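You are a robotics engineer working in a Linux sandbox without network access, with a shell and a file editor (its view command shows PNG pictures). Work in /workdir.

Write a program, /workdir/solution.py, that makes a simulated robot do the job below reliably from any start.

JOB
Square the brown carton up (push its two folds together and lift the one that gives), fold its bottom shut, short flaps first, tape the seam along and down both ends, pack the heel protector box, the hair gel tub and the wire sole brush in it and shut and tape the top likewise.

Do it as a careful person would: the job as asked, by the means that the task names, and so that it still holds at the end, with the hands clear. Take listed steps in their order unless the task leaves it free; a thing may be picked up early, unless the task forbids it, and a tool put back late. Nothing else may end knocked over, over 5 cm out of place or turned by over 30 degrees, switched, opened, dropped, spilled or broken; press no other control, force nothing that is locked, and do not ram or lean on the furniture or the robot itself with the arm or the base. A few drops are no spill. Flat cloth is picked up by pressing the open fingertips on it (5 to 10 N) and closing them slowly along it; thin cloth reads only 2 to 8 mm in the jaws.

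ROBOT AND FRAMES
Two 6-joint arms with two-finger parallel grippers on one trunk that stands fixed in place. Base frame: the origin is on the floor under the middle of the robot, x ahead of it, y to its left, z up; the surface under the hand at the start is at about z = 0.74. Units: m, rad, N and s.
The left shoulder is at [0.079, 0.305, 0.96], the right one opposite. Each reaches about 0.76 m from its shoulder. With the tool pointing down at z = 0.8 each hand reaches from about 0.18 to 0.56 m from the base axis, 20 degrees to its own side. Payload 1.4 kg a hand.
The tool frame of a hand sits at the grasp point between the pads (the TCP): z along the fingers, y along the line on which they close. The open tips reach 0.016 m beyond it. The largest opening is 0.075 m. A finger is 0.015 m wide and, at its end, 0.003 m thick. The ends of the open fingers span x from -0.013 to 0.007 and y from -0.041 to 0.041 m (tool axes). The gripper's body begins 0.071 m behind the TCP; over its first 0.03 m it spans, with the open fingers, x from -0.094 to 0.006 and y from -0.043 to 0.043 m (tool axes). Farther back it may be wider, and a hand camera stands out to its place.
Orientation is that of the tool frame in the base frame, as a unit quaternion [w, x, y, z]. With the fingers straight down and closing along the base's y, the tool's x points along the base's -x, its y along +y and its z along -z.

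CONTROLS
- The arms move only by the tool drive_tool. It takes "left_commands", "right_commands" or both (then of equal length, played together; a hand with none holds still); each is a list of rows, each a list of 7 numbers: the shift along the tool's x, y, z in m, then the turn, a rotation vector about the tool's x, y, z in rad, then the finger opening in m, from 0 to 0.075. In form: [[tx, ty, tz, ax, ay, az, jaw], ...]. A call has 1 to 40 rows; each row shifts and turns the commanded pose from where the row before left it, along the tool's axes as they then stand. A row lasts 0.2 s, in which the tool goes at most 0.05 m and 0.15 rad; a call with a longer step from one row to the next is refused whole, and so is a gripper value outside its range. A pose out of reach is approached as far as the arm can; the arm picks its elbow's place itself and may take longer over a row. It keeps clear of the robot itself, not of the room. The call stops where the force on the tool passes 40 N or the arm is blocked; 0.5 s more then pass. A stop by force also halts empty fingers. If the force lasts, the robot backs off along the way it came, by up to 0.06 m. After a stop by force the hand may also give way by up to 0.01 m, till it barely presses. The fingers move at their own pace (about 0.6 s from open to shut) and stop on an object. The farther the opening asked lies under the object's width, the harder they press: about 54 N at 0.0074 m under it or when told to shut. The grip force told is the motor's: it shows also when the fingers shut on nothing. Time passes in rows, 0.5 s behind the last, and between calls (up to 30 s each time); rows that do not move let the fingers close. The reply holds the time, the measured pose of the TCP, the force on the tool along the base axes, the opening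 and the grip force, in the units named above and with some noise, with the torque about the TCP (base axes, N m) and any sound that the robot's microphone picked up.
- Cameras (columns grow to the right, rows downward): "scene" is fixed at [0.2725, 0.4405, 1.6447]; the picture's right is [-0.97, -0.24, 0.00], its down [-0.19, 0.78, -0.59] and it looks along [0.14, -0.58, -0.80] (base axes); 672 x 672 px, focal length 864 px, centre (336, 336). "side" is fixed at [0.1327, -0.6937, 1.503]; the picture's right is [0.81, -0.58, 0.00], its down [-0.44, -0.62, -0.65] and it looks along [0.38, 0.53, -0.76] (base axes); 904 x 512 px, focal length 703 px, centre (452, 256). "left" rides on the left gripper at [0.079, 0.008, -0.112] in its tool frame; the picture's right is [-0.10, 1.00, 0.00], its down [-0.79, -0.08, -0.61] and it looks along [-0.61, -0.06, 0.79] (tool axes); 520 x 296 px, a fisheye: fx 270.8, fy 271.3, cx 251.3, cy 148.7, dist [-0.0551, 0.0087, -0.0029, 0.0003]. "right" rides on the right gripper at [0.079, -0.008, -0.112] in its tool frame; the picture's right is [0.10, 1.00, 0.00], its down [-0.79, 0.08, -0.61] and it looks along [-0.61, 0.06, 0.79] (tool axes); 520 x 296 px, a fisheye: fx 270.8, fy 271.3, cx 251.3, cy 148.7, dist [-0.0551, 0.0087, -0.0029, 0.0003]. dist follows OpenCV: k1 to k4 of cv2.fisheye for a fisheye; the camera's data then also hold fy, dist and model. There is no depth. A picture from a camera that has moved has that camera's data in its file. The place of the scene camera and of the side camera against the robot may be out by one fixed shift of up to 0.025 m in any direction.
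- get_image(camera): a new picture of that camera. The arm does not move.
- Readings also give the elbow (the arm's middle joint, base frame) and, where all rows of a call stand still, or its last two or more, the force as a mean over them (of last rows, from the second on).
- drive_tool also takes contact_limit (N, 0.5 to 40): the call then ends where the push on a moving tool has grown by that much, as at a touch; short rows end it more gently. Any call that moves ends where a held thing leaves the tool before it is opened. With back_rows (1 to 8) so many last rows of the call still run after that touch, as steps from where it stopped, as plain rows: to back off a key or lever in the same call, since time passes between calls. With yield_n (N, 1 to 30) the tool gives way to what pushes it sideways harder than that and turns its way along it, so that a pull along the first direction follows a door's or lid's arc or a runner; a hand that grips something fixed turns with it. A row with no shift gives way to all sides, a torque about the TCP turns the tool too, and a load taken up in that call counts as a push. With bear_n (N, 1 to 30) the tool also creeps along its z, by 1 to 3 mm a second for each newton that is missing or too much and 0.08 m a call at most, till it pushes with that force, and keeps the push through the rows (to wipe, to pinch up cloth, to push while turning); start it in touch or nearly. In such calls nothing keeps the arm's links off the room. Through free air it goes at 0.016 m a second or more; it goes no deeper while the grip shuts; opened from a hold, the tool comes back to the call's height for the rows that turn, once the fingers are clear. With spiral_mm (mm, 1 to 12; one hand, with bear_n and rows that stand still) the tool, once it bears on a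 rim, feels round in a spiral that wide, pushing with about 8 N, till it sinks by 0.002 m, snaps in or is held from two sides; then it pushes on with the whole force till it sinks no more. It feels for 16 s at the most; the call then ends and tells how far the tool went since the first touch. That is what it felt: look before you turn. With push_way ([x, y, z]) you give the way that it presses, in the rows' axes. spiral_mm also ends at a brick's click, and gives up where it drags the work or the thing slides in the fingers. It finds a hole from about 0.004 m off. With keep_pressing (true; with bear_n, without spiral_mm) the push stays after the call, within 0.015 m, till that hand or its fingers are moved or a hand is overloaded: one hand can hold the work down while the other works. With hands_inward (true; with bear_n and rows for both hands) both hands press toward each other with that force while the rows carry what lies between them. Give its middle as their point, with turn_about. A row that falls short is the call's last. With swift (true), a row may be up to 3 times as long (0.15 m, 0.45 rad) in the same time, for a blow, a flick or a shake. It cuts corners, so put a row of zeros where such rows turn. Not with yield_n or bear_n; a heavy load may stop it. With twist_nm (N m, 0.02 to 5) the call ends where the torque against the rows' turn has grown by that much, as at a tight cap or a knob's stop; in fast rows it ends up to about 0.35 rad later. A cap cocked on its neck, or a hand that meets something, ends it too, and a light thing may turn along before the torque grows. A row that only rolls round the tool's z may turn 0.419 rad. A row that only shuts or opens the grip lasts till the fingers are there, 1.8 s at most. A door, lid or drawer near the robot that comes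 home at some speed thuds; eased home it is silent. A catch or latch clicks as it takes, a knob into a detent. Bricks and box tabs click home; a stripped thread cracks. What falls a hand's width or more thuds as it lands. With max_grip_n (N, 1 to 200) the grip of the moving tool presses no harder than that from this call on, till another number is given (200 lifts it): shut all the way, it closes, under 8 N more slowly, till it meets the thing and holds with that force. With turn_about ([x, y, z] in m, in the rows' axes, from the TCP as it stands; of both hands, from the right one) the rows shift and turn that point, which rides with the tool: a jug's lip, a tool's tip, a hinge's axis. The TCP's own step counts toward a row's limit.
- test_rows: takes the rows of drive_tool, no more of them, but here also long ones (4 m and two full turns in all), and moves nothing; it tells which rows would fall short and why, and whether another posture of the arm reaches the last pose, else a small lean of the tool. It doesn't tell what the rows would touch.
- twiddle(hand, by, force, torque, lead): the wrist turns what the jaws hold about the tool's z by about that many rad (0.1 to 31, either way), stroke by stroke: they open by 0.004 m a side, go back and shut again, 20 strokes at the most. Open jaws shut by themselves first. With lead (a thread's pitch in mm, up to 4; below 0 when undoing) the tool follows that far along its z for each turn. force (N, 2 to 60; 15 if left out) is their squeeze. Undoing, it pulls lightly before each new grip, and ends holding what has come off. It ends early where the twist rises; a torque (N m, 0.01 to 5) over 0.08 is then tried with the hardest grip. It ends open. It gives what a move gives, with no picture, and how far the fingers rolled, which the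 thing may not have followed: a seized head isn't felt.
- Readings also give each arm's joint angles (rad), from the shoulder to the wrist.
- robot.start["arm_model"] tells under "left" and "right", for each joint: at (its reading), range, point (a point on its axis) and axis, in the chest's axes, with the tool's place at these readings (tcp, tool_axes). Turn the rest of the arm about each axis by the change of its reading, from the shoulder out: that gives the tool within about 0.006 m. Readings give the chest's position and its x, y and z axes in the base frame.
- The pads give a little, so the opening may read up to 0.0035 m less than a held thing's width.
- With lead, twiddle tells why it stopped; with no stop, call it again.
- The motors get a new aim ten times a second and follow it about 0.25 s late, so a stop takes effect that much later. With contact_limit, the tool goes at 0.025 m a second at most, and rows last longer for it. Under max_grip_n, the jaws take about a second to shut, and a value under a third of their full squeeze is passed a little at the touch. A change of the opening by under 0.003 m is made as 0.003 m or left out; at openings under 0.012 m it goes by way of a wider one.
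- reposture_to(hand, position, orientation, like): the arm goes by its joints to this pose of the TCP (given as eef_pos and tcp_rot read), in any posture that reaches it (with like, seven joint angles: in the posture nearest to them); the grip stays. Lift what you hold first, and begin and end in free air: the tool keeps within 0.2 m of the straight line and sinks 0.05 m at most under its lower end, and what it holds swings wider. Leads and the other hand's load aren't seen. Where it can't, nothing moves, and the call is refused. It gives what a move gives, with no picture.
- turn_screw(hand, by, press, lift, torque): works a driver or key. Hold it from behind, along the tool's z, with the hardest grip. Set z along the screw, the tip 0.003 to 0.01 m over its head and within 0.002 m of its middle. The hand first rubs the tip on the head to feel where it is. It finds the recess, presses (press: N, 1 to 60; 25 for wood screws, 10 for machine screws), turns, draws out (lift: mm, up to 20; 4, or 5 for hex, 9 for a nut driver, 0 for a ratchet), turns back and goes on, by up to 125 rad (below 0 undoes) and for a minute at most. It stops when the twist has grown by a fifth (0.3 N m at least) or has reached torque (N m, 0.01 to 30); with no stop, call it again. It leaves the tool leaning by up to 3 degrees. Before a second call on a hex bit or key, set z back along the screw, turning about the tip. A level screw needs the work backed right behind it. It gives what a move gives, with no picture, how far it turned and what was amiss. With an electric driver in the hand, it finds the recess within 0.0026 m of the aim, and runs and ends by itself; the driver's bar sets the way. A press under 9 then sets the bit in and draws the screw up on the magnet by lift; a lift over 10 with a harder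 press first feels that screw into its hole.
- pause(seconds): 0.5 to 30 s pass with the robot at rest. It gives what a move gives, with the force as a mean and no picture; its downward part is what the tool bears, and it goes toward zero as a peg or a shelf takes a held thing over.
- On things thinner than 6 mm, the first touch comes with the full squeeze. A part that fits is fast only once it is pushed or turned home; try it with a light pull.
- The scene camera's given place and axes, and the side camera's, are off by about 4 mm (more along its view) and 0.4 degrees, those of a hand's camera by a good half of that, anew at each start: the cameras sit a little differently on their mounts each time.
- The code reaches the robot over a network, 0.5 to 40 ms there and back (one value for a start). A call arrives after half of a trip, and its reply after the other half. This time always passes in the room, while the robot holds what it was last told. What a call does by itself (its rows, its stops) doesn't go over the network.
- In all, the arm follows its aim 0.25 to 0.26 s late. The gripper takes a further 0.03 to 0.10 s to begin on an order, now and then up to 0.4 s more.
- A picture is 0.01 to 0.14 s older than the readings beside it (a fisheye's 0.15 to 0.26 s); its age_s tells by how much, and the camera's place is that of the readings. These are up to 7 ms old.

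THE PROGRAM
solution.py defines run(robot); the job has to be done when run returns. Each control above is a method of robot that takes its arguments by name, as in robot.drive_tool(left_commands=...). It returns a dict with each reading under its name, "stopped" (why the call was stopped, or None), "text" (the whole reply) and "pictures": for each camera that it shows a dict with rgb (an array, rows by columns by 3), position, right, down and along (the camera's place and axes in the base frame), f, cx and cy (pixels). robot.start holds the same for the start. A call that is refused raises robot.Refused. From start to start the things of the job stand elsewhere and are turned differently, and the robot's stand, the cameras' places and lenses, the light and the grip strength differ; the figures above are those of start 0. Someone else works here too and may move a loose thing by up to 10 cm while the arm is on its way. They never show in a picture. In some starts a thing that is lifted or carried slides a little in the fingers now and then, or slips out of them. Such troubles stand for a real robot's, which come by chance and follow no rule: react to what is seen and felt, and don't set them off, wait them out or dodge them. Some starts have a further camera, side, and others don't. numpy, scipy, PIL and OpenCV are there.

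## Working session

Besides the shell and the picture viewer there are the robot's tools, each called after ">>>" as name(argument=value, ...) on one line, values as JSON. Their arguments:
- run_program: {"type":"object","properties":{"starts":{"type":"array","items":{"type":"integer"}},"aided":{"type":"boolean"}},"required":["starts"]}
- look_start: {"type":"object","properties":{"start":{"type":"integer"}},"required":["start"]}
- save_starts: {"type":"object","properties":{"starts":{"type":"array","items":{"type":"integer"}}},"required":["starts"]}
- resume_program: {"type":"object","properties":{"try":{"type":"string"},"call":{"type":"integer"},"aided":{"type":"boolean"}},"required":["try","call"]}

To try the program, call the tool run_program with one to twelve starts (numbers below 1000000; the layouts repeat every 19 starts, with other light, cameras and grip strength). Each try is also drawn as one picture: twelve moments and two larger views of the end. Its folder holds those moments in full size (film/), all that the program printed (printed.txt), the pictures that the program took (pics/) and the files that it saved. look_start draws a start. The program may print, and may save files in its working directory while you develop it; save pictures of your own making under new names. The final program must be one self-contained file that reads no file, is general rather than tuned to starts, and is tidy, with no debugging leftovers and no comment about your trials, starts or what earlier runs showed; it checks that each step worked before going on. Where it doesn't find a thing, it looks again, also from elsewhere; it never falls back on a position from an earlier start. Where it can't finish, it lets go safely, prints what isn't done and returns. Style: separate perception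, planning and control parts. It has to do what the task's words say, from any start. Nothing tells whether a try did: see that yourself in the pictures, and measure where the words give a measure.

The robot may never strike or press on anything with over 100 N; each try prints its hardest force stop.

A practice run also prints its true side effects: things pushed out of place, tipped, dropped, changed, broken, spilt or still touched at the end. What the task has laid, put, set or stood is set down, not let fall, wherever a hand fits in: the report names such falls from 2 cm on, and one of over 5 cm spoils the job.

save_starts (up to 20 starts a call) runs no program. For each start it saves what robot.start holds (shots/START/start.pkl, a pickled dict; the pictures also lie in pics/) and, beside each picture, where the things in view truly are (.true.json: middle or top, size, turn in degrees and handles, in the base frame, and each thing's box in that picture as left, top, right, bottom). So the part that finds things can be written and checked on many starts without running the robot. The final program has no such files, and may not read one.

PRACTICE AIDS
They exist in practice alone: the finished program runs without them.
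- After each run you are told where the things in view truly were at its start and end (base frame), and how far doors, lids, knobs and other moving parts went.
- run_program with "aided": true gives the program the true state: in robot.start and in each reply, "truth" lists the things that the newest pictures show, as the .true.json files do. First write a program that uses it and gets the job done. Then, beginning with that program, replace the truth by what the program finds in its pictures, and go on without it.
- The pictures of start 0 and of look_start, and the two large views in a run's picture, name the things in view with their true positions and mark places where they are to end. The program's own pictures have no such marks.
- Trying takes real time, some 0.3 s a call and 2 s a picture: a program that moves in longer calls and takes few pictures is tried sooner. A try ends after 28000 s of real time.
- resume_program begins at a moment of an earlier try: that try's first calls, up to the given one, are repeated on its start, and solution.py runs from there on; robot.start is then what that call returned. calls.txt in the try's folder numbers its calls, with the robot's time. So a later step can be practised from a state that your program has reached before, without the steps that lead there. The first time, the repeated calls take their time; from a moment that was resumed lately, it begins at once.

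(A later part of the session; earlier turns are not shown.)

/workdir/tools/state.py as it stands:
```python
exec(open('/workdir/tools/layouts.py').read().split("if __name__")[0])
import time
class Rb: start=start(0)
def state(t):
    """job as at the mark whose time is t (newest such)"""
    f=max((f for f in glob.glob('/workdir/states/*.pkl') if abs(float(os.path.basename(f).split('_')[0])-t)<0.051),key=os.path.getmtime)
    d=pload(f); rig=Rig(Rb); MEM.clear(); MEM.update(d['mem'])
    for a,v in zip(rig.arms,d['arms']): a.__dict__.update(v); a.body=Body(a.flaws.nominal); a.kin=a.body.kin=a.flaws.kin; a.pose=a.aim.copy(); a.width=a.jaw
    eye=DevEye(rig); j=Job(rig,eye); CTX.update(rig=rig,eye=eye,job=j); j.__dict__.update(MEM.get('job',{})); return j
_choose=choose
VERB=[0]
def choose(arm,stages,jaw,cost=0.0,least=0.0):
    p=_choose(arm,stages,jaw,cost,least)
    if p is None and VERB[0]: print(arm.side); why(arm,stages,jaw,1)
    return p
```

```bash
cd /workdir && ls src tools exp && wc -l src/* && grep -n "def plan_steady" -A60 src/b9_plans.py && grep -n "def choose" -A70 src/b9_plans.py src/b8_space.py
```

```text
exp:
all.py
c1.py
c2.py
c3.py
cal.py
clasp_old.py
close.py
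ctx13
ctx15
e1.py
e2.py
e3.py
f1.py
f2.py
f3.py
f4.py
g1.py
g2.py
gun.py
h1.py
j1.py
j2.py
j3.py
k1.py
lying.py
old_b9_ctx10.py
old_b9_ctx12.py
old_b9_ctx8.py
old_b9_ctx9.py
old_d_ctx10.py
old_d_ctx12.py
old_d_ctx8.py
old_d_ctx9.py
p1.py
p2.py
q1.py
r.py
s1.py
s2.py
t1.py
t2.py
t3.py
tp.py
tpA.py
tpB.py

src:
a_geom.py
b0_camera.py
b1_things.py
b2_sight.py
b3_belief.py
b4_eye.py
b8_space.py
b9_plans.py
c_control.py
d0_hands.py
d1_steps.py
dbg.py
e0_run.txt

tools:
beliefs.py
brief.sh
crop.py
dry.py
ed.py
final.py
flaps.py
flaps2.py
joints.py
jumps.py
layouts.py
lib.py
looks.py
mk.sh
overview.py
pics.py
places.py
redo.py
refind.py
replay.py
seg.py
sheet.py
state.py
sup.py
tapelog.py
   193 src/a_geom.py
    80 src/b0_camera.py
   272 src/b1_things.py
   131 src/b2_sight.py
   235 src/b3_belief.py
   257 src/b4_eye.py
   157 src/b8_space.py
   652 src/b9_plans.py
   236 src/c_control.py
   224 src/d0_hands.py
   522 src/d1_steps.py
   247 src/dbg.py
     6 src/e0_run.txt
  3212 total
498:def plan_steady(arm, carton, blocks, claim, least):
499-    """A path for a fingertip that reaches in from the left and presses the shut carton on the table, beside the tape."""
500-    spots = [(x, y, Carton.HINGE[1] + Carton.CARD) for x in (-0.075, -0.052, -0.03, 0) for y in (0.035, 0.045)]
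501-    spot, turns = each(spots, TURNS[(TURNS[:, 1, 2] < -0.6) & (TURNS[:, 2, 2] < -0.1)])
502-    space = around(blocks, carton, ALL, claim)
503-    stages = [Stage(touching(apply(carton.frame, spot) + Z * h, Z, turns), space, -Z * push) for h, push in ((0.03, 0), (0, 0), (0, 13))]
504-    return choose(arm, stages, SHUT, 1.5 * (1 + turns[:, 2, 2]) + 12 * np.abs(spot[:, 0] + 0.015) + 60 * (spot[:, 1] - 0.035), least)
505-
506-
507-SHUTTING_PLACES = vec(0.44, -0.21, -56 * DEG), vec(0.47, -0.22, -55 * DEG)  # x, y and yaw for the bottom and for the top
508-
509-
510-def can_shut(left, right, carton, blocks):
511-    """Whether the hands can do all that has to be done at the open end of the carton where it stands."""
512-    creased = carton.folded({LEFT: 85 * DEG})
513-    if not (can_tape(right, carton, inverse(Gun.TAPING[0])) and plan_clamp(left, carton, blocks)
514-            and plan_roll(left, creased.folded({NEAR: SPRUNG}), FAR, blocks)):
515-        return False
516-    roll = plan_roll(left, creased, NEAR, blocks)
517-    return bool(roll and plan_tuck(right, creased, blocks, left.claim(roll[2:3], 0.004), left.claim(roll[3:], 0.016))
518-                and all(plan_stow(right, carton, good) for good in GOODS if carton.taped)
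519-                and plan_roomy_brace(left, right, carton, carton.frame, blocks))
520-
521-
522-def shutting_place(left, right, sealed, blocks, tried):
523-    """The place nearest to the best one, apart from those tried, where the carton can be shut once so many of its ends are sealed."""
524-    carton, best = Carton(np.eye(4)), SHUTTING_PLACES[sealed]
525-    carton = carton.with_tape().flipped() if sealed else carton
526-
527-    def away(place, others):
528-        return min((np.linalg.norm((place - other) * (1, 1, 0.2)) for other in others), default=1.0)
529-
530-    places = [best + (x, y, yaw * DEG) for x in (0, 0.015, -0.015, 0.03) for y in (0, -0.02, 0.02) for yaw in (0, 5, -5)]
531-    places = sorted(places, key=lambda place: (away(place, tried) < 0.022, away(place, [best])))
532-    return next((place for place in places if can_shut(left, right, carton.standing(*place), blocks)), places[0])
533-
534-
535-# =============================================================================
536-# Planning: taking things and setting them down
537-# =============================================================================
538-
539-STOWING_TILT = 12
540-TABLE_EDGE = 0.33  # nearer to the robot than this there may be no table
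541-
542-
543-def taking(grips, space):
544-    """The stages in which a thing is taken at one of the tool poses and lifted."""
545-    return [Stage(T, space) for T in (grips @ pose(-Z * 0.07), grips, shifted(grips, Z * 0.04))]
546-
547-
548-def plan_transfer(arm, grips, start, goal, space, jaw, cost=0.0):
549-    """The stages of taking a thing by one of the grips, followed by those of the same grip at the goal."""
550-    return choose(arm, taking(start @ grips, space) + taking(goal @ grips, space), jaw, cost, 0.002)
551-
552-
553-def plan_righting(arm, frame, goal, space):
554-    """A path that raises the flipped gun by its handle till it hangs, followed by four stages that would do so at a goal.
555-
556-    Over the goal the hand holds it aslant, so that its nose glides forward as it is lowered and it comes to lie on its plate.
557-    """
558-    leans = np.arange(-18, 19, 6) * DEG
src/b9_plans.py:42:def choose(arm, stages, jaw, cost=0.0, least=0.0):
src/b9_plans.py-43-    """The pick among the stages' poses that leaves most reach and room, as a path; None where there is none."""
src/b9_plans.py-44-    margin = np.min([arm.kin.margin(s.poses) for s in stages], 0)
src/b9_plans.py-45-    able = np.flatnonzero((margin > 0.05) & np.isfinite(cost))
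src/b9_plans.py-46-    if not len(able):
src/b9_plans.py-47-        return None
src/b9_plans.py-48-    margin = np.min([arm.margin(s.poses[able], s.push) for s in stages], 0)
src/b9_plans.py-49-    score = np.where(margin > 0.05, 3 * np.minimum(margin, 0.3), -np.inf) - np.broadcast_to(cost, len(stages[0].poses))[able]
src/b9_plans.py-50-    order = np.argsort(-score)[:2000]
src/b9_plans.py-51-    able, score, held = able[order], score[order], arm.held(jaw)
src/b9_plans.py-52-    room = np.concatenate([np.min([s.space.room(arm.body, held, *arm.give(s.poses[batch], s.push)) for s in stages], 0)
src/b9_plans.py-53-                           for batch in np.array_split(able, 1 + len(able) // 100)])
src/b9_plans.py-54-    score = np.where(room >= least, score + 75 * np.minimum(room, 0.02), -np.inf)
src/b9_plans.py-55-    best = int(score.argmax())
src/b9_plans.py-56-    arm.note = (round(float(margin[order][best]), 2), round(float(room[best]), 4), round(float(room.max()), 4))
src/b9_plans.py-57-    return [(s.poses[able[best]], s.push) for s in stages] if np.isfinite(score[best]) else None
src/b9_plans.py-58-
src/b9_plans.py-59-
src/b9_plans.py-60-def around(blocks, carton=None, touched=(), claim=None, floors=()):
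src/b9_plans.py-61-    """The blocks, the trunk and the carton as obstacles; fingertips may touch the table, the floors and the panels named."""
src/b9_plans.py-62-    panels = carton.panels() if carton else {}
src/b9_plans.py-63-    touched = panels if touched is ALL else touched
src/b9_plans.py-64-    return Obstacles([*blocks, *TRUNK, *(b for k, b in panels.items() if k not in touched)], claim,
src/b9_plans.py-65-                     [TABLE_TOP, *floors, *(panels[k] for k in touched)])
src/b9_plans.py-66-
src/b9_plans.py-67-
src/b9_plans.py-68-def clearance(carton, blocks):
src/b9_plans.py-69-    """How far the carton's panels stay from the blocks."""
src/b9_plans.py-70-    grid = np.array([(x, 0, z) for x in (-1, -0.5, 0, 0.5, 1) for z in (-1, 0, 1)])
src/b9_plans.py-71-    points = np.vstack([apply(panel.frame, grid * panel.half) for panel in carton.panels().values()])
src/b9_plans.py-72-    return Obstacles(blocks).distances(np.column_stack([points, np.zeros(len(points))])).min() if blocks else np.inf
src/b9_plans.py-73-
src/b9_plans.py-74-
src/b9_plans.py-75-def passes(carton, frames, blocks):
src/b9_plans.py-76-    """Whether the carton keeps clear of the blocks on its way through the frames."""
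src/b9_plans.py-77-    return min(clearance(carton.moved(T), blocks) for T in frames) >= min(0.008, clearance(carton, blocks) - 0.001)
src/b9_plans.py-78-
src/b9_plans.py-79-
src/b9_plans.py-80-def each(choices, turns):
src/b9_plans.py-81-    """Every one of the choices with every one of the turns, as two arrays of equal length."""
src/b9_plans.py-82-    choices = np.asarray(choices, float)
src/b9_plans.py-83-    return np.repeat(choices, len(turns), 0), np.tile(turns, (len(choices), 1, 1))
src/b9_plans.py-84-
src/b9_plans.py-85-
src/b9_plans.py-86-def facing(target, heading, slant, distance, askance):
src/b9_plans.py-87-    """The tool pose from which the hand's camera sees a point, clear of the fingers, at a slant from straight down."""
src/b9_plans.py-88-    turn = hand(heading + askance, slant - 21 * DEG)
src/b9_plans.py-89-    sight = hand(heading, slant)[:, 2]
src/b9_plans.py-90-    return pose(target - sight * distance - turn @ CAMERA, turn)
src/b9_plans.py-91-
src/b9_plans.py-92-
src/b9_plans.py-93-def plan_withdrawal(arm, space):
src/b9_plans.py-94-    """A short path that draws the hand back along its fingers, or as nearly so as reach and room allow."""
src/b9_plans.py-95-    back = -arm.pose[:3, 2]
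src/b9_plans.py-96-    ways = unit(back + vec(0 * Z, Z / 2, Z, 3 * Z, Z + X, Z - X, Z + Y, Z - Y, 0.9 * Z - back))
src/b9_plans.py-97-    return choose(arm, [Stage(shifted(arm.pose, ways * far), space) for far in (0.03, 0.06)], arm.jaw, 1 - ways @ back, -1)
src/b9_plans.py-98-
src/b9_plans.py-99-
src/b9_plans.py-100-def plan_lookout(arm, target, blocks, claim, wall=None):
src/b9_plans.py-101-    """A pose for a close look at a point: from above, or at a slant if the point is on a wall with that normal."""
src/b9_plans.py-102-    ahead = math.atan2(*(target - arm.kin.base)[1::-1])
src/b9_plans.py-103-    heading, best = (ahead, 22 * DEG) if wall is None else (math.atan2(-wall[1], -wall[0]), 50 * DEG)
src/b9_plans.py-104-    aside, slant, distance = (a.ravel() for a in np.meshgrid(np.arange(-45, 46, 15) * DEG, best + np.arange(-12, 29, 8) * DEG, (0.33, 0.37, 0.42, 0.47)))
src/b9_plans.py-105-    askance = np.clip(wrap(ahead - heading), -40 * DEG, 40 * DEG)
src/b9_plans.py-106-    poses = np.array([facing(target, *choice, askance) for choice in zip(heading + aside, slant, distance)])
src/b9_plans.py-107-    cost = 0.6 * np.abs(aside) + np.abs(slant - best) + 3 * np.abs(distance - 0.33 - (target[2] - TABLE))
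src/b9_plans.py-108-    cost += 5 * np.maximum(poses[:, 0, 3] - 0.52, 0)
src/b9_plans.py-109-    return choose(arm, [Stage(poses, around(blocks, claim=claim))], OPEN, cost, 0.025)
src/b9_plans.py-110-
src/b9_plans.py-111-
src/b9_plans.py-112-# =============================================================================
```

```bash
cd /workdir && cat tmp/t.py; echo ------; cat tmp/steady.py; echo -----; grep -n "plan_steady" -B3 -A25 src/d1_steps.py | head -150
```

```text
exec(open('/workdir/tools/replay.py').read().split("if __name__=='__main__':\n    L=")[0])
j=state(1084.3); L,R=j.rig.arms
hold=inverse(Gun.TAPING[0]); R.carry(placed(hold,Gun.balls),Gun.weight,apply(hold,Gun.heavy_at)); R.jaw=R.width=0.022
for sealed,x,y,yaw in ((1,473,-212,-65),(1,486,-236,-64),(1,466,-199,-58),(1,470,-220,-55),(0,440,-210,-56),(0,440,-210,-66),(0,430,-205,-50),(1,470,-220,-45)):
    c=(j.carton if sealed else Carton(np.eye(4))).standing(x/1000,y/1000,yaw*DEG).with_tape(); t0=time.time()
    claim=R.claim(plan_taping(c,hold,OVER[-1:]+DOWN+CUTTING[:-1]),Gun.girth)
    p=plan_steady(L,c,j.eye.blocks(),claim,0.008); print(x,y,yaw,p and (L.note,I(apply(inverse(c.frame),apply(p[1][0],TIP)),1000),I(p[1][0][:3,2],100)),round(time.time()-t0,1))
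S=sights('112_start60')
for t in (634,641):
    d=min(S,key=lambda d:abs(d['t']-t)); eye=Eye.__new__(Eye); eye.belief=d['prior']; eye.last_seen=d['last_seen']; eye.hints={}; eye.proofs=d['proofs']; eye.kinds=d['kinds']
    eye.upset(TUB.name); eye.digest(views_of(d),d['sought']); print(t,eye.kind(TUB.name).size,I(eye.frame(TUB.name)[:3,3],1000),yaw_of(eye.frame(TUB.name))/DEG,eye.fit.support(TUB.name))
------
exec(open('/workdir/tools/state.py').read())
j=state(1084.3); L,R=j.rig.arms
hold=inverse(Gun.TAPING[0]); R.carry(placed(hold,Gun.balls),Gun.weight,apply(hold,Gun.heavy_at)); R.jaw=R.width=0.022
for x,y,yaw in ((473,-212,-65),(466,-199,-58),(470,-220,-55),(440,-210,-56),(440,-210,-62)):
    c=j.carton.standing(x/1000,y/1000,yaw*DEG).with_tape()
    claim=R.claim(plan_taping(c,hold,OVER[-1:]+DOWN+CUTTING[:-1]),Gun.girth)
    space=around(j.eye.blocks(),c,ALL,claim); print(x,y,yaw)
    for sy in (0.035,0.05):
        row=[]
        for sx in (-0.085,-0.06,-0.03,0,0.03):
            T=touching(apply(c.frame,(sx,sy,Carton.HINGE[1]+Carton.CARD))+0*TURNS[:,0],Z,TURNS); ok=L.margin(T,-Z*13)>0.05; T=T[ok]
            q,g=L.give(T,-Z*13); room=space.room(L.body,L.held(0),q,g); b=room.argmax()
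            row.append(f"{room[b]*1000:.0f}{I(T[b][:3,2],10)} {apart(L.body.balls(q[b],L.held(0)),claim[0])*1000:.0f}")
        print('  ',sy,row)
-----
358-        if not self.carton.shut:
359-            raise Trouble("the long flaps are not held down")
360-
361:    def plan_steady(self, least):
362-        path = plan_taping(self.carton, self.loads[self.right].hold, OVER[-1:] + DOWN + CUTTING[:-1])
363:        return plan_steady(self.left, self.carton.with_tape(), self.eye.blocks(), self.right.claim(path, Gun.girth), least)
364-
365-    def draw_gun(self, moments):
366-        """Lead the roller through some moments, and correct the hold by where the last of them was felt."""
367-        right, load = self.right, self.bear(self.right)
368-        right.point = apply(load.hold, Gun.ROLLER)
369-        for stage in plan_taping(self.carton, load.hold, moments):
370-            self.rig.creep({right: [stage]}, most=10, tries=2, speed=0.05)
371-        if right.push.any():
372-            way = unit(right.push)
373-            short = way * (way @ (apply(right.aim, right.point) - apply(right.pose, right.point)))
374-            DBG('felt', I(short, 1000))
375-            load.hold = inverse(right.pose) @ shifted(right.pose @ load.hold, short)
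376-
377-    def cut_tape(self):
378-        """Tip the gun till its blade is heard to cut."""
379-        right, load = self.right, self.bear(self.right)
380-        right.point = apply(load.hold, Gun.ROLLER)
381-        for stage in plan_taping(self.carton, load.hold, CUTTING):
382-            if self.rig.sounds[-1:] != ["snap"]:
383-                self.rig.creep({right: [stage]}, tries=1, speed=0.05)
384-        if self.rig.sounds[-1:] != ["snap"]:
385-            raise Trouble("the tape is not cut")
386-
387-    def tape(self):
388-        """Run the gun up one end, along the seam and down the other end. The left hand holds the carton at both ends."""
--
392-        if not can_tape(right, self.carton, inverse(Gun.TAPING[0])) or not plan_clamp(left, self.carton, self.eye.blocks()):
393-            raise OutOfReach("the carton cannot be taped where it stands")
394-        self.take(right, Gun, lambda: self.plan_gun(Gun.TAPING))
395:        if not self.plan_steady(0.008):
396-            raise OutOfReach("the left hand has no room beside the gun")
397-        self.clamp()
398-        self.approach({right: plan_taping(self.carton, self.bear(right).hold, STICKING)}, None)
399-        self.bear(right, look=True)
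400-        self.torn = True
401-        self.draw_gun(STICKING)
402-        rig.sounds = []
403-        self.draw_gun(UP_AND_ON)
404-        left.trim, u = np.zeros(6), self.carton.frame[:3, 0]
405-        rig.move(left, shifted(left.pose, Z * 0.03 - u * 0.03), shifted(left.pose, Z * 0.06 - u * 0.1), speed=0.1)
406-        self.park(left)
407-        self.draw_gun(ALONG)
408-        self.glance(self.carton.with_tape())
409-        self.draw_gun(OVER)
410:        steady = self.approach({left: self.plan_steady(-0.004)}, SHUT)[left]
411-        rig.creep({left: steady[1:]}, tries=2)
412-        self.draw_gun(DOWN[:-1])
413-        self.torn = "snap" in rig.sounds
414-        self.draw_gun(DOWN[-1:])
415-        self.cut_tape()
416-        right.trim = left.trim = np.zeros(6)
417-        rig.move(right, shifted(right.aim, -u * 0.03), speed=0.06)
418-        rig.move(left, steady[0], speed=0.1)
419-        self.park(left)
420-        self.put(right)
421-        SHOW('taped')
422-
423-    def tape_is_on(self):
424-        """Whether the tape is seen to lie along the seam and down both ends."""
425-        self.inspect(self.carton, self.right)
426-        tints = [self.eye.tint(frame) for frame in self.carton.way_of_tape()]
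427-        if any(tint < TAPE_TINT for tint in tints[:3] if tint is not None):
428-            DBG('tints', tints)
429-            self.inspect(self.carton.without_tape(), self.left)
430-            return False
431-        for leg, arm in zip((-2, -1), self.rig.arms):
432-            frame = self.carton.way_of_tape()[leg]
433-            if (tints[leg] or 0) < TAPE_TINT:
434-                self.view(arm, frame[:3, 3], wall=frame[:3, 2])
435-                tints[leg] = self.eye.tint(self.carton.way_of_tape()[leg])
```

```bash
cd /workdir && cat src/d1_steps.py
```

```text
# =============================================================================
# The job, step by step
# =============================================================================

# Where both arms can do the work: x, y and yaw.
TIPPING_PLACE, LYING_PLACE = (0.46, -0.22, -70 * DEG), (0.45, -0.27, -100 * DEG)
GAUGES = (0.005, 0.008, 0.003)  # openings of the hand that lifts the fold, as they are tried
TAPE_TINT = 0.25  # tape is at least so much deeper in colour than the card
# Where the hand can take the gun as it must for taping, and where it can lay a flipped gun down well inside the table.
GUN_PLACE, RIGHTING_PLACE = pose((0.39, -0.655, Gun.level), rot(Z * 24 * DEG)), pose((0.41, -0.58, Gun.level), rot(Z * 32 * DEG))


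def first_plan(plans, excuse):
    """The first of some tuples that ends with a path."""
    plan = next((plan for plan in plans if plan[-1]), None)
    if plan is None:
        raise OutOfReach(excuse)
    return plan


class Job(Hands):
    def __init__(self, rig, eye):
        super().__init__(rig, eye)
        self.surveyed, self.torn, self.squeezes, self.sealed, self.places, self.stowed = False, False, 0, 0, {}, set()

    @property
    def place(self):
        """Where the open end of the carton is worked on."""
        if self.sealed not in self.places:
            self.change_place()
        return self.places[self.sealed][-1]

    def change_place(self):
        tried, blocks = self.places.setdefault(self.sealed, []), self.eye.blocks(but=[good.name for good in GOODS if self.sealed])
        tried.append(shutting_place(self.left, self.right, self.sealed, blocks, tried))
        DBG('place', I(tried[-1] * (1000, 1000, 1 / DEG)))

    def survey(self):
        """Find all things. Each hand looks at the carton first, which shows how its wrist truly stands."""
        eye = self.eye
        self.park()
        eye.look((), ["carton"])
        for arm, name, beside in ((self.left, TUB.name, LOOKOUTS[1]), (self.right, "gun", LOOKOUTS[2])):
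            for target, guess in (("carton", LOOKOUTS[0]), (name, beside)):
                self.view(arm, eye.frame(target)[:3, 3] if eye.knows(target) else vec(*guess, TABLE), eye.NAMES)
        for name in eye.NAMES:
            if name != "board" and not eye.sure(name):
                self.find(name)
        self.surveyed = True

    # ----- squaring the carton up

    def slide(self, place):
        """Drag the lying carton nearer to where a place shows it."""
        rig, blocks = self.rig, self.eye.blocks()
        goal, _ = first_plan(((goal, plan_slide(*rig.arms, self.carton, goal, blocks))
                              for goal in slides_toward(self.carton, place)), "the hands cannot drag the carton on")
        paths = self.reach("carton", lambda: plan_slide(*rig.arms, self.carton, goal, self.eye.blocks()), SHUT, SHUT)
        DBG('slide to', cs(goal))
        rig.follow(part(paths, 1, 3), speed=0.06)
        self.eye.expect(goal)
        rig.follow(part(paths, 3, 6), speed=0.08)
        rig.creep(part(paths, 6, 7), most=8)
        for arm in rig.arms:
            arm.trim = np.zeros(6)
        rig.follow(part(paths, 7), speed=0.08)
        self.inspect(goal, self.right)
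        SHOW('slid')

    def squeeze(self, gauge):
        """Push the two folds together, lift the one that gives, and bend the sleeve over till it stays square."""
        left, right, rig = self.left, self.right, self.rig
        paths = self.reach("carton", lambda: plan_squeeze(left, right, self.carton, self.eye.blocks(), gauge), SHUT, gauge)
        sheet, u = self.carton, self.carton.frame[:3, 0]
        for i in range(1, 11):
            rig.follow(part(paths, i, i + 1), speed=0.06)
        if math.dist(apply(left.pose, TIP), apply(right.pose, TIP)) > math.dist(apply(left.aim, TIP), apply(right.aim, TIP)) + 0.012:
            rig.follow({arm: [arm.pose, path[0]] for arm, path in paths.items()}, speed=0.06)
            self.squeezes += 1
            raise Trouble("no fold gives")
        self.eye.expect(Carton.lying(*sheet.foot, 5 * DEG))
        for i in range(11, 15):
            rig.follow(part(paths, i, i + 1), speed=0.06)
        rig.move(right, paths[right][15])
        rig.move(left, left.aim, shifted(paths[left][0][0], Z * 0.03 - u * 0.06), speed=0.1)
        for stage in paths[right][16:-2]:
            rig.move(right, stage, speed=0.06)
        rig.grip(right, 0.02)  # the fold may have caught between the fingers
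        rig.move(right, *paths[right][-2:], speed=0.08)
        self.inspect(self.carton, right)
        SHOW('squared')

    def square_up(self):
        arms, blocks = self.rig.arms, self.eye.blocks()
        place = squaring_place(*arms, self.carton, blocks)
        if self.carton.flat and (amiss(self.carton.frame, place.frame) > 0.04 or not plan_squeeze(*arms, self.carton, blocks, 0.005)):
            self.slide(place)
        else:
            self.squeeze(GAUGES[self.squeezes % len(GAUGES)])

    # ----- moving the carton

    def carry(self, x, y, yaw):
        """Take the carton by a long flap and stand it at a place or near to that, or else push it to where that can be done."""
        rig, blocks = self.rig, self.eye.blocks()
        if not self.carton.upright:
            self.eye.expect(self.carton.on_near_wall())
        goals = [self.carton.standing(x + ahead, y + aside, yaw + turn * DEG)
                 for turn in (0, -12, 12, -25) for ahead, aside in ((0, 0), (0.03, 0), (0, -0.03))]
        arm, goal = next(((arm, goal) for goal in goals for arm in rig.arms
                          if plan_carry(arm, self.carton, goal.frame, blocks, self.waiting(arm))), (None, None))
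        if arm is None:
            if self.carton.upright:
                return self.nudge(goals[0])
            return (self.slide if self.carton.taped else self.nudge)(Carton.lying(*LYING_PLACE))
        DBG('carry', arm.side, cs(goal), arm.note)
        self.park(rig.other(arm))
        path = self.reach("carton", lambda: {arm: plan_carry(arm, self.carton, goal.frame, blocks, self.waiting(arm))}, PINCH_JAW)[arm]
        rig.move(arm, *path[1:3], speed=0.06)
        self.pinch(arm)
        rig.move(arm, path[3], speed=0.08, spin=0.4)
        self.eye.expect(goal)
        rig.settle(arm, 1)
        rig.move(arm, *path[4:-2], speed=0.1, spin=0.5)
        rig.settle(arm)
        rig.move(arm, path[-2], speed=0.05)
        rig.grip(arm, 0.03)
        rig.move(arm, path[-1], speed=0.08)
        self.inspect(goal, arm)
        SHOW('carried')

    def nudge(self, goal):
        """Push the carton nearer to where a goal shows it."""
        rig, blocks = self.rig, self.eye.blocks()
        arm, push, _ = first_plan(((arm, push, plan_nudge(arm, self.carton, *push, blocks, self.waiting(arm)))
                                   for push in pushes_toward(self.carton, goal.frame) for arm in rig.arms), "no hand can push the carton on")
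        DBG('nudge', arm.side, push, cs(pushed(self.carton, *push)))
        self.park(rig.other(arm))
        path = self.reach("carton", lambda: {arm: plan_nudge(arm, self.carton, *push, blocks, self.waiting(arm))}, SHUT)[arm]
        rig.move(arm, *path[1:], speed=0.05)
        self.inspect(pushed(self.carton, *push), arm)
        SHOW('nudged')

    def in_place(self, step):
        """Do a step at the open end of the standing carton, or else bring the carton to where that can be done."""
        if not self.carton.upright:
            return self.carry(*self.place)
        self.eye.expect(self.carton.facing(self.place[2]))
        try:
            step()
        except OutOfReach as trouble:
            WHERE(trouble)
            self.let_go()
            if amiss(self.carton.frame, self.carton.standing(*self.place).frame) < 0.012:
                print("The carton has to stand elsewhere:", trouble)
                self.change_place()
            if self.carton.flaps[1].max() < 25 * DEG:
                self.carry(*self.place)
            else:
                self.nudge(self.carton.standing(*self.place))

    def tip_over(self):
        """Lay the carton, which stands with its taped end up, on its far side, or else push it to where that can be done."""
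        rig, blocks = self.rig, self.eye.blocks()
        goals = [self.carton.moved(Carton.lying(x, y, yaw * DEG).flipped().frame)
                 for yaw in (-100, -90) for x in (0.44, 0.42) for y in (-0.22, -0.26)]
        goal = next((goal for goal in goals if plan_clasp(*rig.arms, self.carton, goal.frame, blocks)), None)
        if goal is None:
            return self.nudge(self.carton.standing(*TIPPING_PLACE))
        self.park(self.left)
        DBG('clasp', cs(goal), self.left.note, self.right.note)
        paths = self.reach("carton", lambda: plan_clasp(*rig.arms, self.carton, goal.frame, blocks), OPEN, OPEN)
        rig.follow(part(paths, 1, 3), speed=0.08)
        for i in range(3, 13):
            rig.follow(part(paths, i, i + 1), speed=0.06, spin=0.4)
        self.eye.expect(goal)
        rig.follow(part(paths, 13), speed=0.06)
        self.inspect(goal, self.right)
        SHOW('tipped')

    def turn_over(self):
        taped_end_first = self.carton if 1 in self.carton.taped else self.carton.flipped()
        if taped_end_first.frame[2, 2] > 0.7:
            self.eye.expect(taped_end_first.facing(TIPPING_PLACE[2]))
            return self.tip_over()
        self.eye.expect(taped_end_first.flipped())
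        if not self.carton.upright:
            self.carry(*self.place)

    # ----- the flaps

    def work_in(self, arm, path, steady):
        """Fold a short flap along a path while the other hand keeps to its stage.

        Where the flap's corner jams on a long flap the hand eases off, and the sleeve then slips square.
        """
        rig = self.rig
        for before, stage in zip(path, path[1:]):
            way = unit(stage[0][:3, 3] - before[0][:3, 3])
            for _ in range(5):
                stopped = rig.creep({arm: [stage], rig.other(arm): [steady]}, most=13, tries=3, near=0.009)
                if not stopped and arm.lag @ way < 0.013:
                    break
                SHOW('jam')
                arm.trim = np.zeros(6)
                rig.move(arm, shifted(arm.aim, -arm.lag - unit(arm.lag + 1e-6 * Z) * 0.006), speed=0.08)
            else:
                raise Trouble("a short flap jams")

    def brace(self):
        """Bring the sleeve to its place with both hands and leave it square in the right one. Returns the rest of that hand's path."""
        left, right, rig, goal = self.left, self.right, self.rig, self.carton.standing(*self.place)
        paths = self.reach("carton", lambda: plan_roomy_brace(left, right, self.carton, goal.frame, self.eye.blocks()), PINCH_JAW, 0.03)
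        rig.follow(part(paths, 1, 3), speed=0.06)
        self.pinch(left, right)
        SHOW('both')
        rig.follow(part(paths, 3, 4), speed=0.06, spin=0.4)
        rig.creep(part(paths, 4, 5), most=5, near=0.003, tries=2)
        SHOW('sheared')
        rig.creep(part(paths, 5, 6), most=5, near=0.003, tries=2)
        SHOW('square')
        rig.follow(part(paths, 6, 9), speed=0.06, spin=0.4)
        SHOW('turned')
        rig.grip(left, PINCH_JAW)
        left.trim = np.zeros(6)
        rig.move(left, paths[left][9], speed=0.1)
        self.glance(goal.sheared(goal.frame, 3 * DEG).folded({RIGHT: BRACING}))
        SHOW('braced')
        return paths[right][8:]

    def crease_left_flap(self):
        """Bend the left flap so far over that it stays down, while the right hand keeps the sleeve square."""
        left, right, rig = self.left, self.right, self.rig
        brace = self.brace()
        crease = plan_crease(left, self.carton, LEFT, self.eye.blocks(), *(right.claim([stage], 0.004) for stage in brace[:2]))
        self.approach({left: crease}, CREASE_JAW)
        rig.move(left, crease[1], speed=0.1)
        self.work_in(left, crease[1:8], brace[0])
        right.trim = np.zeros(6)
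        rig.move(right, brace[1], speed=0.08, spin=0.5)
        rig.creep({left: crease[8:10]}, most=12, near=0.008)
        rig.grip(left, 0.023)
        SHOW('pinched %.4f' % left.width)
        rig.grip(left, 0.052)
        left.trim = np.zeros(6)
        rig.move(left, crease[10], speed=0.15)
        rig.move(right, brace[2], speed=0.08, spin=0.5)
        rig.grip(right, 0.03)
        rig.move(right, brace[3], speed=0.08)
        self.inspect(self.carton.folded({LEFT: 85 * DEG, RIGHT: 15 * DEG}), left)
        SHOW('creased')

    def take_long_flap(self, side):
        left, rig = self.left, self.rig
        self.park(self.right)
        roll = self.reach("carton", lambda: {left: plan_roll(left, self.carton, side, self.eye.blocks())}, 0.036)[left]
        rig.move(left, roll[1], speed=0.08)
        self.pinch(left)
        rig.move(left, roll[2], spin=0.5)
        return roll

    def roll_long_flap(self, side, roll):
        left, rig = self.left, self.rig
        left.trim = np.zeros(6)
        self.eye.expect(self.carton.folded({side: SPRUNG}))
        rig.move(left, *roll[3:8], roll[7], roll[7], *roll[8:10], speed=0.1, spin=0.5)
        rig.grip(left, 0.016)
        rig.move(left, roll[10], speed=0.08)

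    def fold_right_flap(self):
        """Fold the right flap in and keep it down with the near flap."""
        left, right, rig = self.left, self.right, self.rig
        roll = self.take_long_flap(NEAR)
        self.glance(self.carton.folded({NEAR: 0}))
        tuck = plan_tuck(right, self.carton, self.eye.blocks(), left.claim(), left.claim(roll[3:], 0.016))
        self.approach({right: tuck}, SHUT)
        rig.move(right, tuck[1], speed=0.1)
        self.work_in(right, tuck[1:9], roll[2])
        self.eye.expect(self.carton.folded({RIGHT: 85 * DEG}))
        self.roll_long_flap(NEAR, roll)
        right.trim = np.zeros(6)
        rig.move(right, tuck[-1], speed=0.12)
        self.inspect(self.carton, left)
        SHOW('trapped')

    def fold_long_flap(self, side):
        self.roll_long_flap(side, self.take_long_flap(side))
        self.inspect(self.carton, self.left)
        SHOW('rolled')

    def shut(self):
        """Do what is next at the open end of the standing carton."""
        for name in filter(self.eye.packed, [good.name for good in GOODS]):
            self.eye.forget(name)
        if 1 in self.carton.taped and self.tape_is_on() and not self.torn:
            self.sealed += 1
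            return
        angles = self.carton.flaps[1] / DEG
        if angles[LEFT] < 70 and angles[NEAR] < 20:
            self.crease_left_flap()
        elif angles[RIGHT] < 62:
            self.fold_right_flap()
        elif min(angles[NEAR], angles[FAR]) < 29:
            self.fold_long_flap(NEAR if angles[NEAR] < 29 else FAR)
        else:
            self.tape()

    # ----- the tape

    def room_for_gun(self):
        return around(self.eye.blocks(but=("gun",)), self.carton, claim=self.waiting(self.right))

    def plan_gun(self, grips, goal=None):
        frame = self.eye.frame("gun")
        return plan_transfer(self.right, grips, frame, frame if goal is None else goal, self.room_for_gun(), OPEN, 15 * np.abs(grips[:, 2, 1]))

    def gun_at(self, place):
        return self.eye.knows("gun") and self.eye.kind("gun") is Gun and amiss(self.eye.frame("gun"), place) < 0.04

    def move_gun(self, goal):
        if not self.eye.knows("gun") or self.eye.lost("gun"):
            self.find("gun")
        if self.eye.kind("gun") is FlippedGun:
            return self.right_gun()
        self.put(self.right, self.take(self.right, Gun, lambda: self.plan_gun(Gun.CARRYING, goal))[3:])

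    def right_gun(self):
        """Lay the flipped gun on its side plate again."""
        right, rig = self.right, self.rig

        def plan(goal):
            return plan_righting(right, self.eye.frame("gun"), goal, self.room_for_gun())

        goal, _ = first_plan(((goal, plan(goal)) for goal in (self.homes["gun"], RIGHTING_PLACE)), "the hand cannot turn the gun over")
        path = self.take(right, FlippedGun, partial(plan, goal))
        rig.move(right, *path[3:-4], speed=0.08)
        rig.grip(right, SHUT, max_grip_n=FULL_GRIP)
        self.loads[right] = Load(Gun, hanging_hold(right.pose, self.loads[right].hold), path[-4:-1])
        self.bear(right)
        self.approach({right: path[-1:]}, None)
        rig.move(right, path[-2], speed=0.06)
        rig.grip(right, SHUT, max_grip_n=FlippedGun.squeeze)
        self.put(right)
        self.find("gun")

    def clamp(self):
        """Hold both long flaps down with the left hand."""
        left, rig = self.left, self.rig
        path = self.reach("carton", lambda: {left: plan_clamp(left, self.carton, self.eye.blocks())}, OPEN)[left]
        for stage, (_, jaw) in zip(path[1:], CLAMPING[1:]):
            rig.creep({left: [stage]}, most=22, jaws={left: [OPEN if 1 in self.carton.taped else jaw]}, near=0.004, tries=2, strain=LIGHT_STRAIN)
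        firmly = (path[-1][0], -Z * 4)
        rig.move(left, firmly, firmly, firmly, path[-1], strain=LIGHT_STRAIN)
        self.glance(self.carton.folded(dict.fromkeys(range(4), 90 * DEG)))
        SHOW('clamp')
        if not self.carton.shut:
            raise Trouble("the long flaps are not held down")

    def plan_steady(self, least):
        path = plan_taping(self.carton, self.loads[self.right].hold, OVER[-1:] + DOWN + CUTTING[:-1])
        return plan_steady(self.left, self.carton.with_tape(), self.eye.blocks(), self.right.claim(path, Gun.girth), least)

    def draw_gun(self, moments):
        """Lead the roller through some moments, and correct the hold by where the last of them was felt."""
        right, load = self.right, self.bear(self.right)
        right.point = apply(load.hold, Gun.ROLLER)
        for stage in plan_taping(self.carton, load.hold, moments):
            self.rig.creep({right: [stage]}, most=10, tries=2, speed=0.05)
        if right.push.any():
            way = unit(right.push)
            short = way * (way @ (apply(right.aim, right.point) - apply(right.pose, right.point)))
            DBG('felt', I(short, 1000))
            load.hold = inverse(right.pose) @ shifted(right.pose @ load.hold, short)

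    def cut_tape(self):
        """Tip the gun till its blade is heard to cut."""
        right, load = self.right, self.bear(self.right)
        right.point = apply(load.hold, Gun.ROLLER)
        for stage in plan_taping(self.carton, load.hold, CUTTING):
            if self.rig.sounds[-1:] != ["snap"]:
                self.rig.creep({right: [stage]}, tries=1, speed=0.05)
        if self.rig.sounds[-1:] != ["snap"]:
            raise Trouble("the tape is not cut")

    def tape(self):
        """Run the gun up one end, along the seam and down the other end. The left hand holds the carton at both ends."""
        left, right, rig = self.left, self.right, self.rig
        if not self.eye.knows("gun") or self.eye.lost("gun") or self.eye.kind("gun") is not Gun or not self.plan_gun(Gun.TAPING):
            return self.move_gun(GUN_PLACE)
        if not can_tape(right, self.carton, inverse(Gun.TAPING[0])) or not plan_clamp(left, self.carton, self.eye.blocks()):
            raise OutOfReach("the carton cannot be taped where it stands")
        self.take(right, Gun, lambda: self.plan_gun(Gun.TAPING))
        if not self.plan_steady(0.008):
            raise OutOfReach("the left hand has no room beside the gun")
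        self.clamp()
        self.approach({right: plan_taping(self.carton, self.bear(right).hold, STICKING)}, None)
        self.bear(right, look=True)
        self.torn = True
        self.draw_gun(STICKING)
        rig.sounds = []
        self.draw_gun(UP_AND_ON)
        left.trim, u = np.zeros(6), self.carton.frame[:3, 0]
        rig.move(left, shifted(left.pose, Z * 0.03 - u * 0.03), shifted(left.pose, Z * 0.06 - u * 0.1), speed=0.1)
        self.park(left)
        self.draw_gun(ALONG)
        self.glance(self.carton.with_tape())
        self.draw_gun(OVER)
        steady = self.approach({left: self.plan_steady(-0.004)}, SHUT)[left]
        rig.creep({left: steady[1:]}, tries=2)
        self.draw_gun(DOWN[:-1])
        self.torn = "snap" in rig.sounds
        self.draw_gun(DOWN[-1:])
        self.cut_tape()
        right.trim = left.trim = np.zeros(6)
        rig.move(right, shifted(right.aim, -u * 0.03), speed=0.06)
        rig.move(left, steady[0], speed=0.1)
        self.park(left)
        self.put(right)
        SHOW('taped')

    def tape_is_on(self):
        """Whether the tape is seen to lie along the seam and down both ends."""
        self.inspect(self.carton, self.right)
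        tints = [self.eye.tint(frame) for frame in self.carton.way_of_tape()]
        if any(tint < TAPE_TINT for tint in tints[:3] if tint is not None):
            DBG('tints', tints)
            self.inspect(self.carton.without_tape(), self.left)
            return False
        for leg, arm in zip((-2, -1), self.rig.arms):
            frame = self.carton.way_of_tape()[leg]
            if (tints[leg] or 0) < TAPE_TINT:
                self.view(arm, frame[:3, 3], wall=frame[:3, 2])
                tints[leg] = self.eye.tint(self.carton.way_of_tape()[leg])
        DBG('tints', [t and round(float(t), 2) for t in tints])
        return all(tint >= TAPE_TINT for tint in tints if tint is not None)

    # ----- the goods

    def packed(self, name):
        return self.eye.packed(name) and (name in self.stowed or self.eye.seen(name))

    def plan_fetch(self, good):
        space = around(self.eye.blocks(but=(good.name, "board")), self.carton, claim=self.waiting(self.right), floors=[self.eye.board])
        return plan_fetch(self.right, good, self.eye.frame(good.name), space)

    def relay(self, good):
        """Put a good down where the right hand can take it as it has to."""
        eye = self.eye

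        def plan(giver):
            return plan_relay(giver, self.right, good, eye.frame(good.name), eye.board, eye.blocks(but=(good.name, "board")), self.carton)

        arm, _ = first_plan(((arm, plan(arm)) for arm in self.rig.arms), "no hand can take the " + good.name)
        self.put(arm, self.take(arm, good, partial(plan, arm))[3:])
        DBG('relayed', good.name, I(eye.frame(good.name)[:3, 3], 1000))

    def find_good(self, name):
        """Look for a good on the table and, if it was last by the carton and is not clearly seen, for a glimpse of it in there."""
        by_carton = math.dist(self.eye.whereabouts(name)[:2], self.carton.frame[:2, 3]) < 0.17
        if not self.search(name) and by_carton:
            self.view(self.right, self.carton.frame[:3, 3])
            if self.eye.glimpse(name):
                self.stowed.add(name)

    def stow(self, good):
        """Lower the good in the right hand to its slot in the carton, till it is borne."""
        right, rig = self.right, self.rig
        stow = self.reach("carton", lambda: {right: plan_stow(right, self.carton, good)}, None)[right]
        self.bear(right, look=True)
        rig.creep({right: stow[1:4]}, most=6, tries=2, near=0.003)
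        for stage in stow[4:]:
            rig.move(right, stage, speed=0.05)
            if right.lag[2] < -0.007 or "leant" in rig.reply["text"]:
                rig.move(right, shifted(right.aim, -Z * min(0, right.lag[2] + 0.002)))
                break
        DBG('release', I(apply(inverse(self.carton.frame), apply(right.pose, TIP)), 1000), I(right.lag, 1000))
        self.release(right, right.width + 0.014)
        self.stowed.add(good.name)
        rig.move(right, *stow[3::-1], speed=0.08)
        right.trim = np.zeros(6)

    def pack(self, name):
        if not self.eye.knows(name) or self.eye.lost(name) or self.eye.packed(name):
            return self.find_good(name)
        good = self.eye.kind(name)
        if not plan_stow(self.right, self.carton, good):
            raise OutOfReach("the hand does not get into the carton")
        if not self.plan_fetch(good):
            return self.relay(good)
        self.take(self.right, good, lambda: self.plan_fetch(good))
        self.stow(good)
        self.inspect(self.carton, self.right)
        GOOD(good)

    # ----- the whole

    def tasks(self):
        """Each part of the job: its words, the test of whether it is done, the step that brings it on, and how often at most."""
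        yield "finding the things", lambda: self.surveyed, self.survey, 2
        yield "laying the tape gun ready", partial(self.gun_at, GUN_PLACE), partial(self.move_gun, GUN_PLACE), 4
        yield "squaring the carton up", lambda: abs(self.carton.skew) < 25 * DEG, self.square_up, 12
        yield "shutting and taping the bottom", lambda: self.sealed == 1, partial(self.in_place, self.shut), 16
        yield "turning the carton over", lambda: -1 in self.carton.taped and self.carton.frame[2, 2] > 0.7, self.turn_over, 12
        for good in GOODS:
            yield "packing the " + good.name, partial(self.packed, good.name), partial(self.in_place, partial(self.pack, good.name)), 10
        yield "shutting and taping the top", lambda: self.sealed == 2, partial(self.in_place, self.shut), 16
        yield "putting the tape gun back", lambda: self.gun_at(self.homes["gun"]), lambda: self.move_gun(self.homes["gun"]), 3

    def do(self):
        """Work through the job and leave the hands clear. Returns the words of the parts that are not done."""
        left_over = list(self.tasks())
        del left_over[:SKIP()]
        while left_over and self.achieve(*left_over[0][1:]):
            print("Done:", left_over.pop(0)[0])
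            PASSED()
        try:
            self.let_go()
        except Exception as trouble:
            print("The hands could not be parked:", trouble)
        return [task[0] for task in left_over]
```

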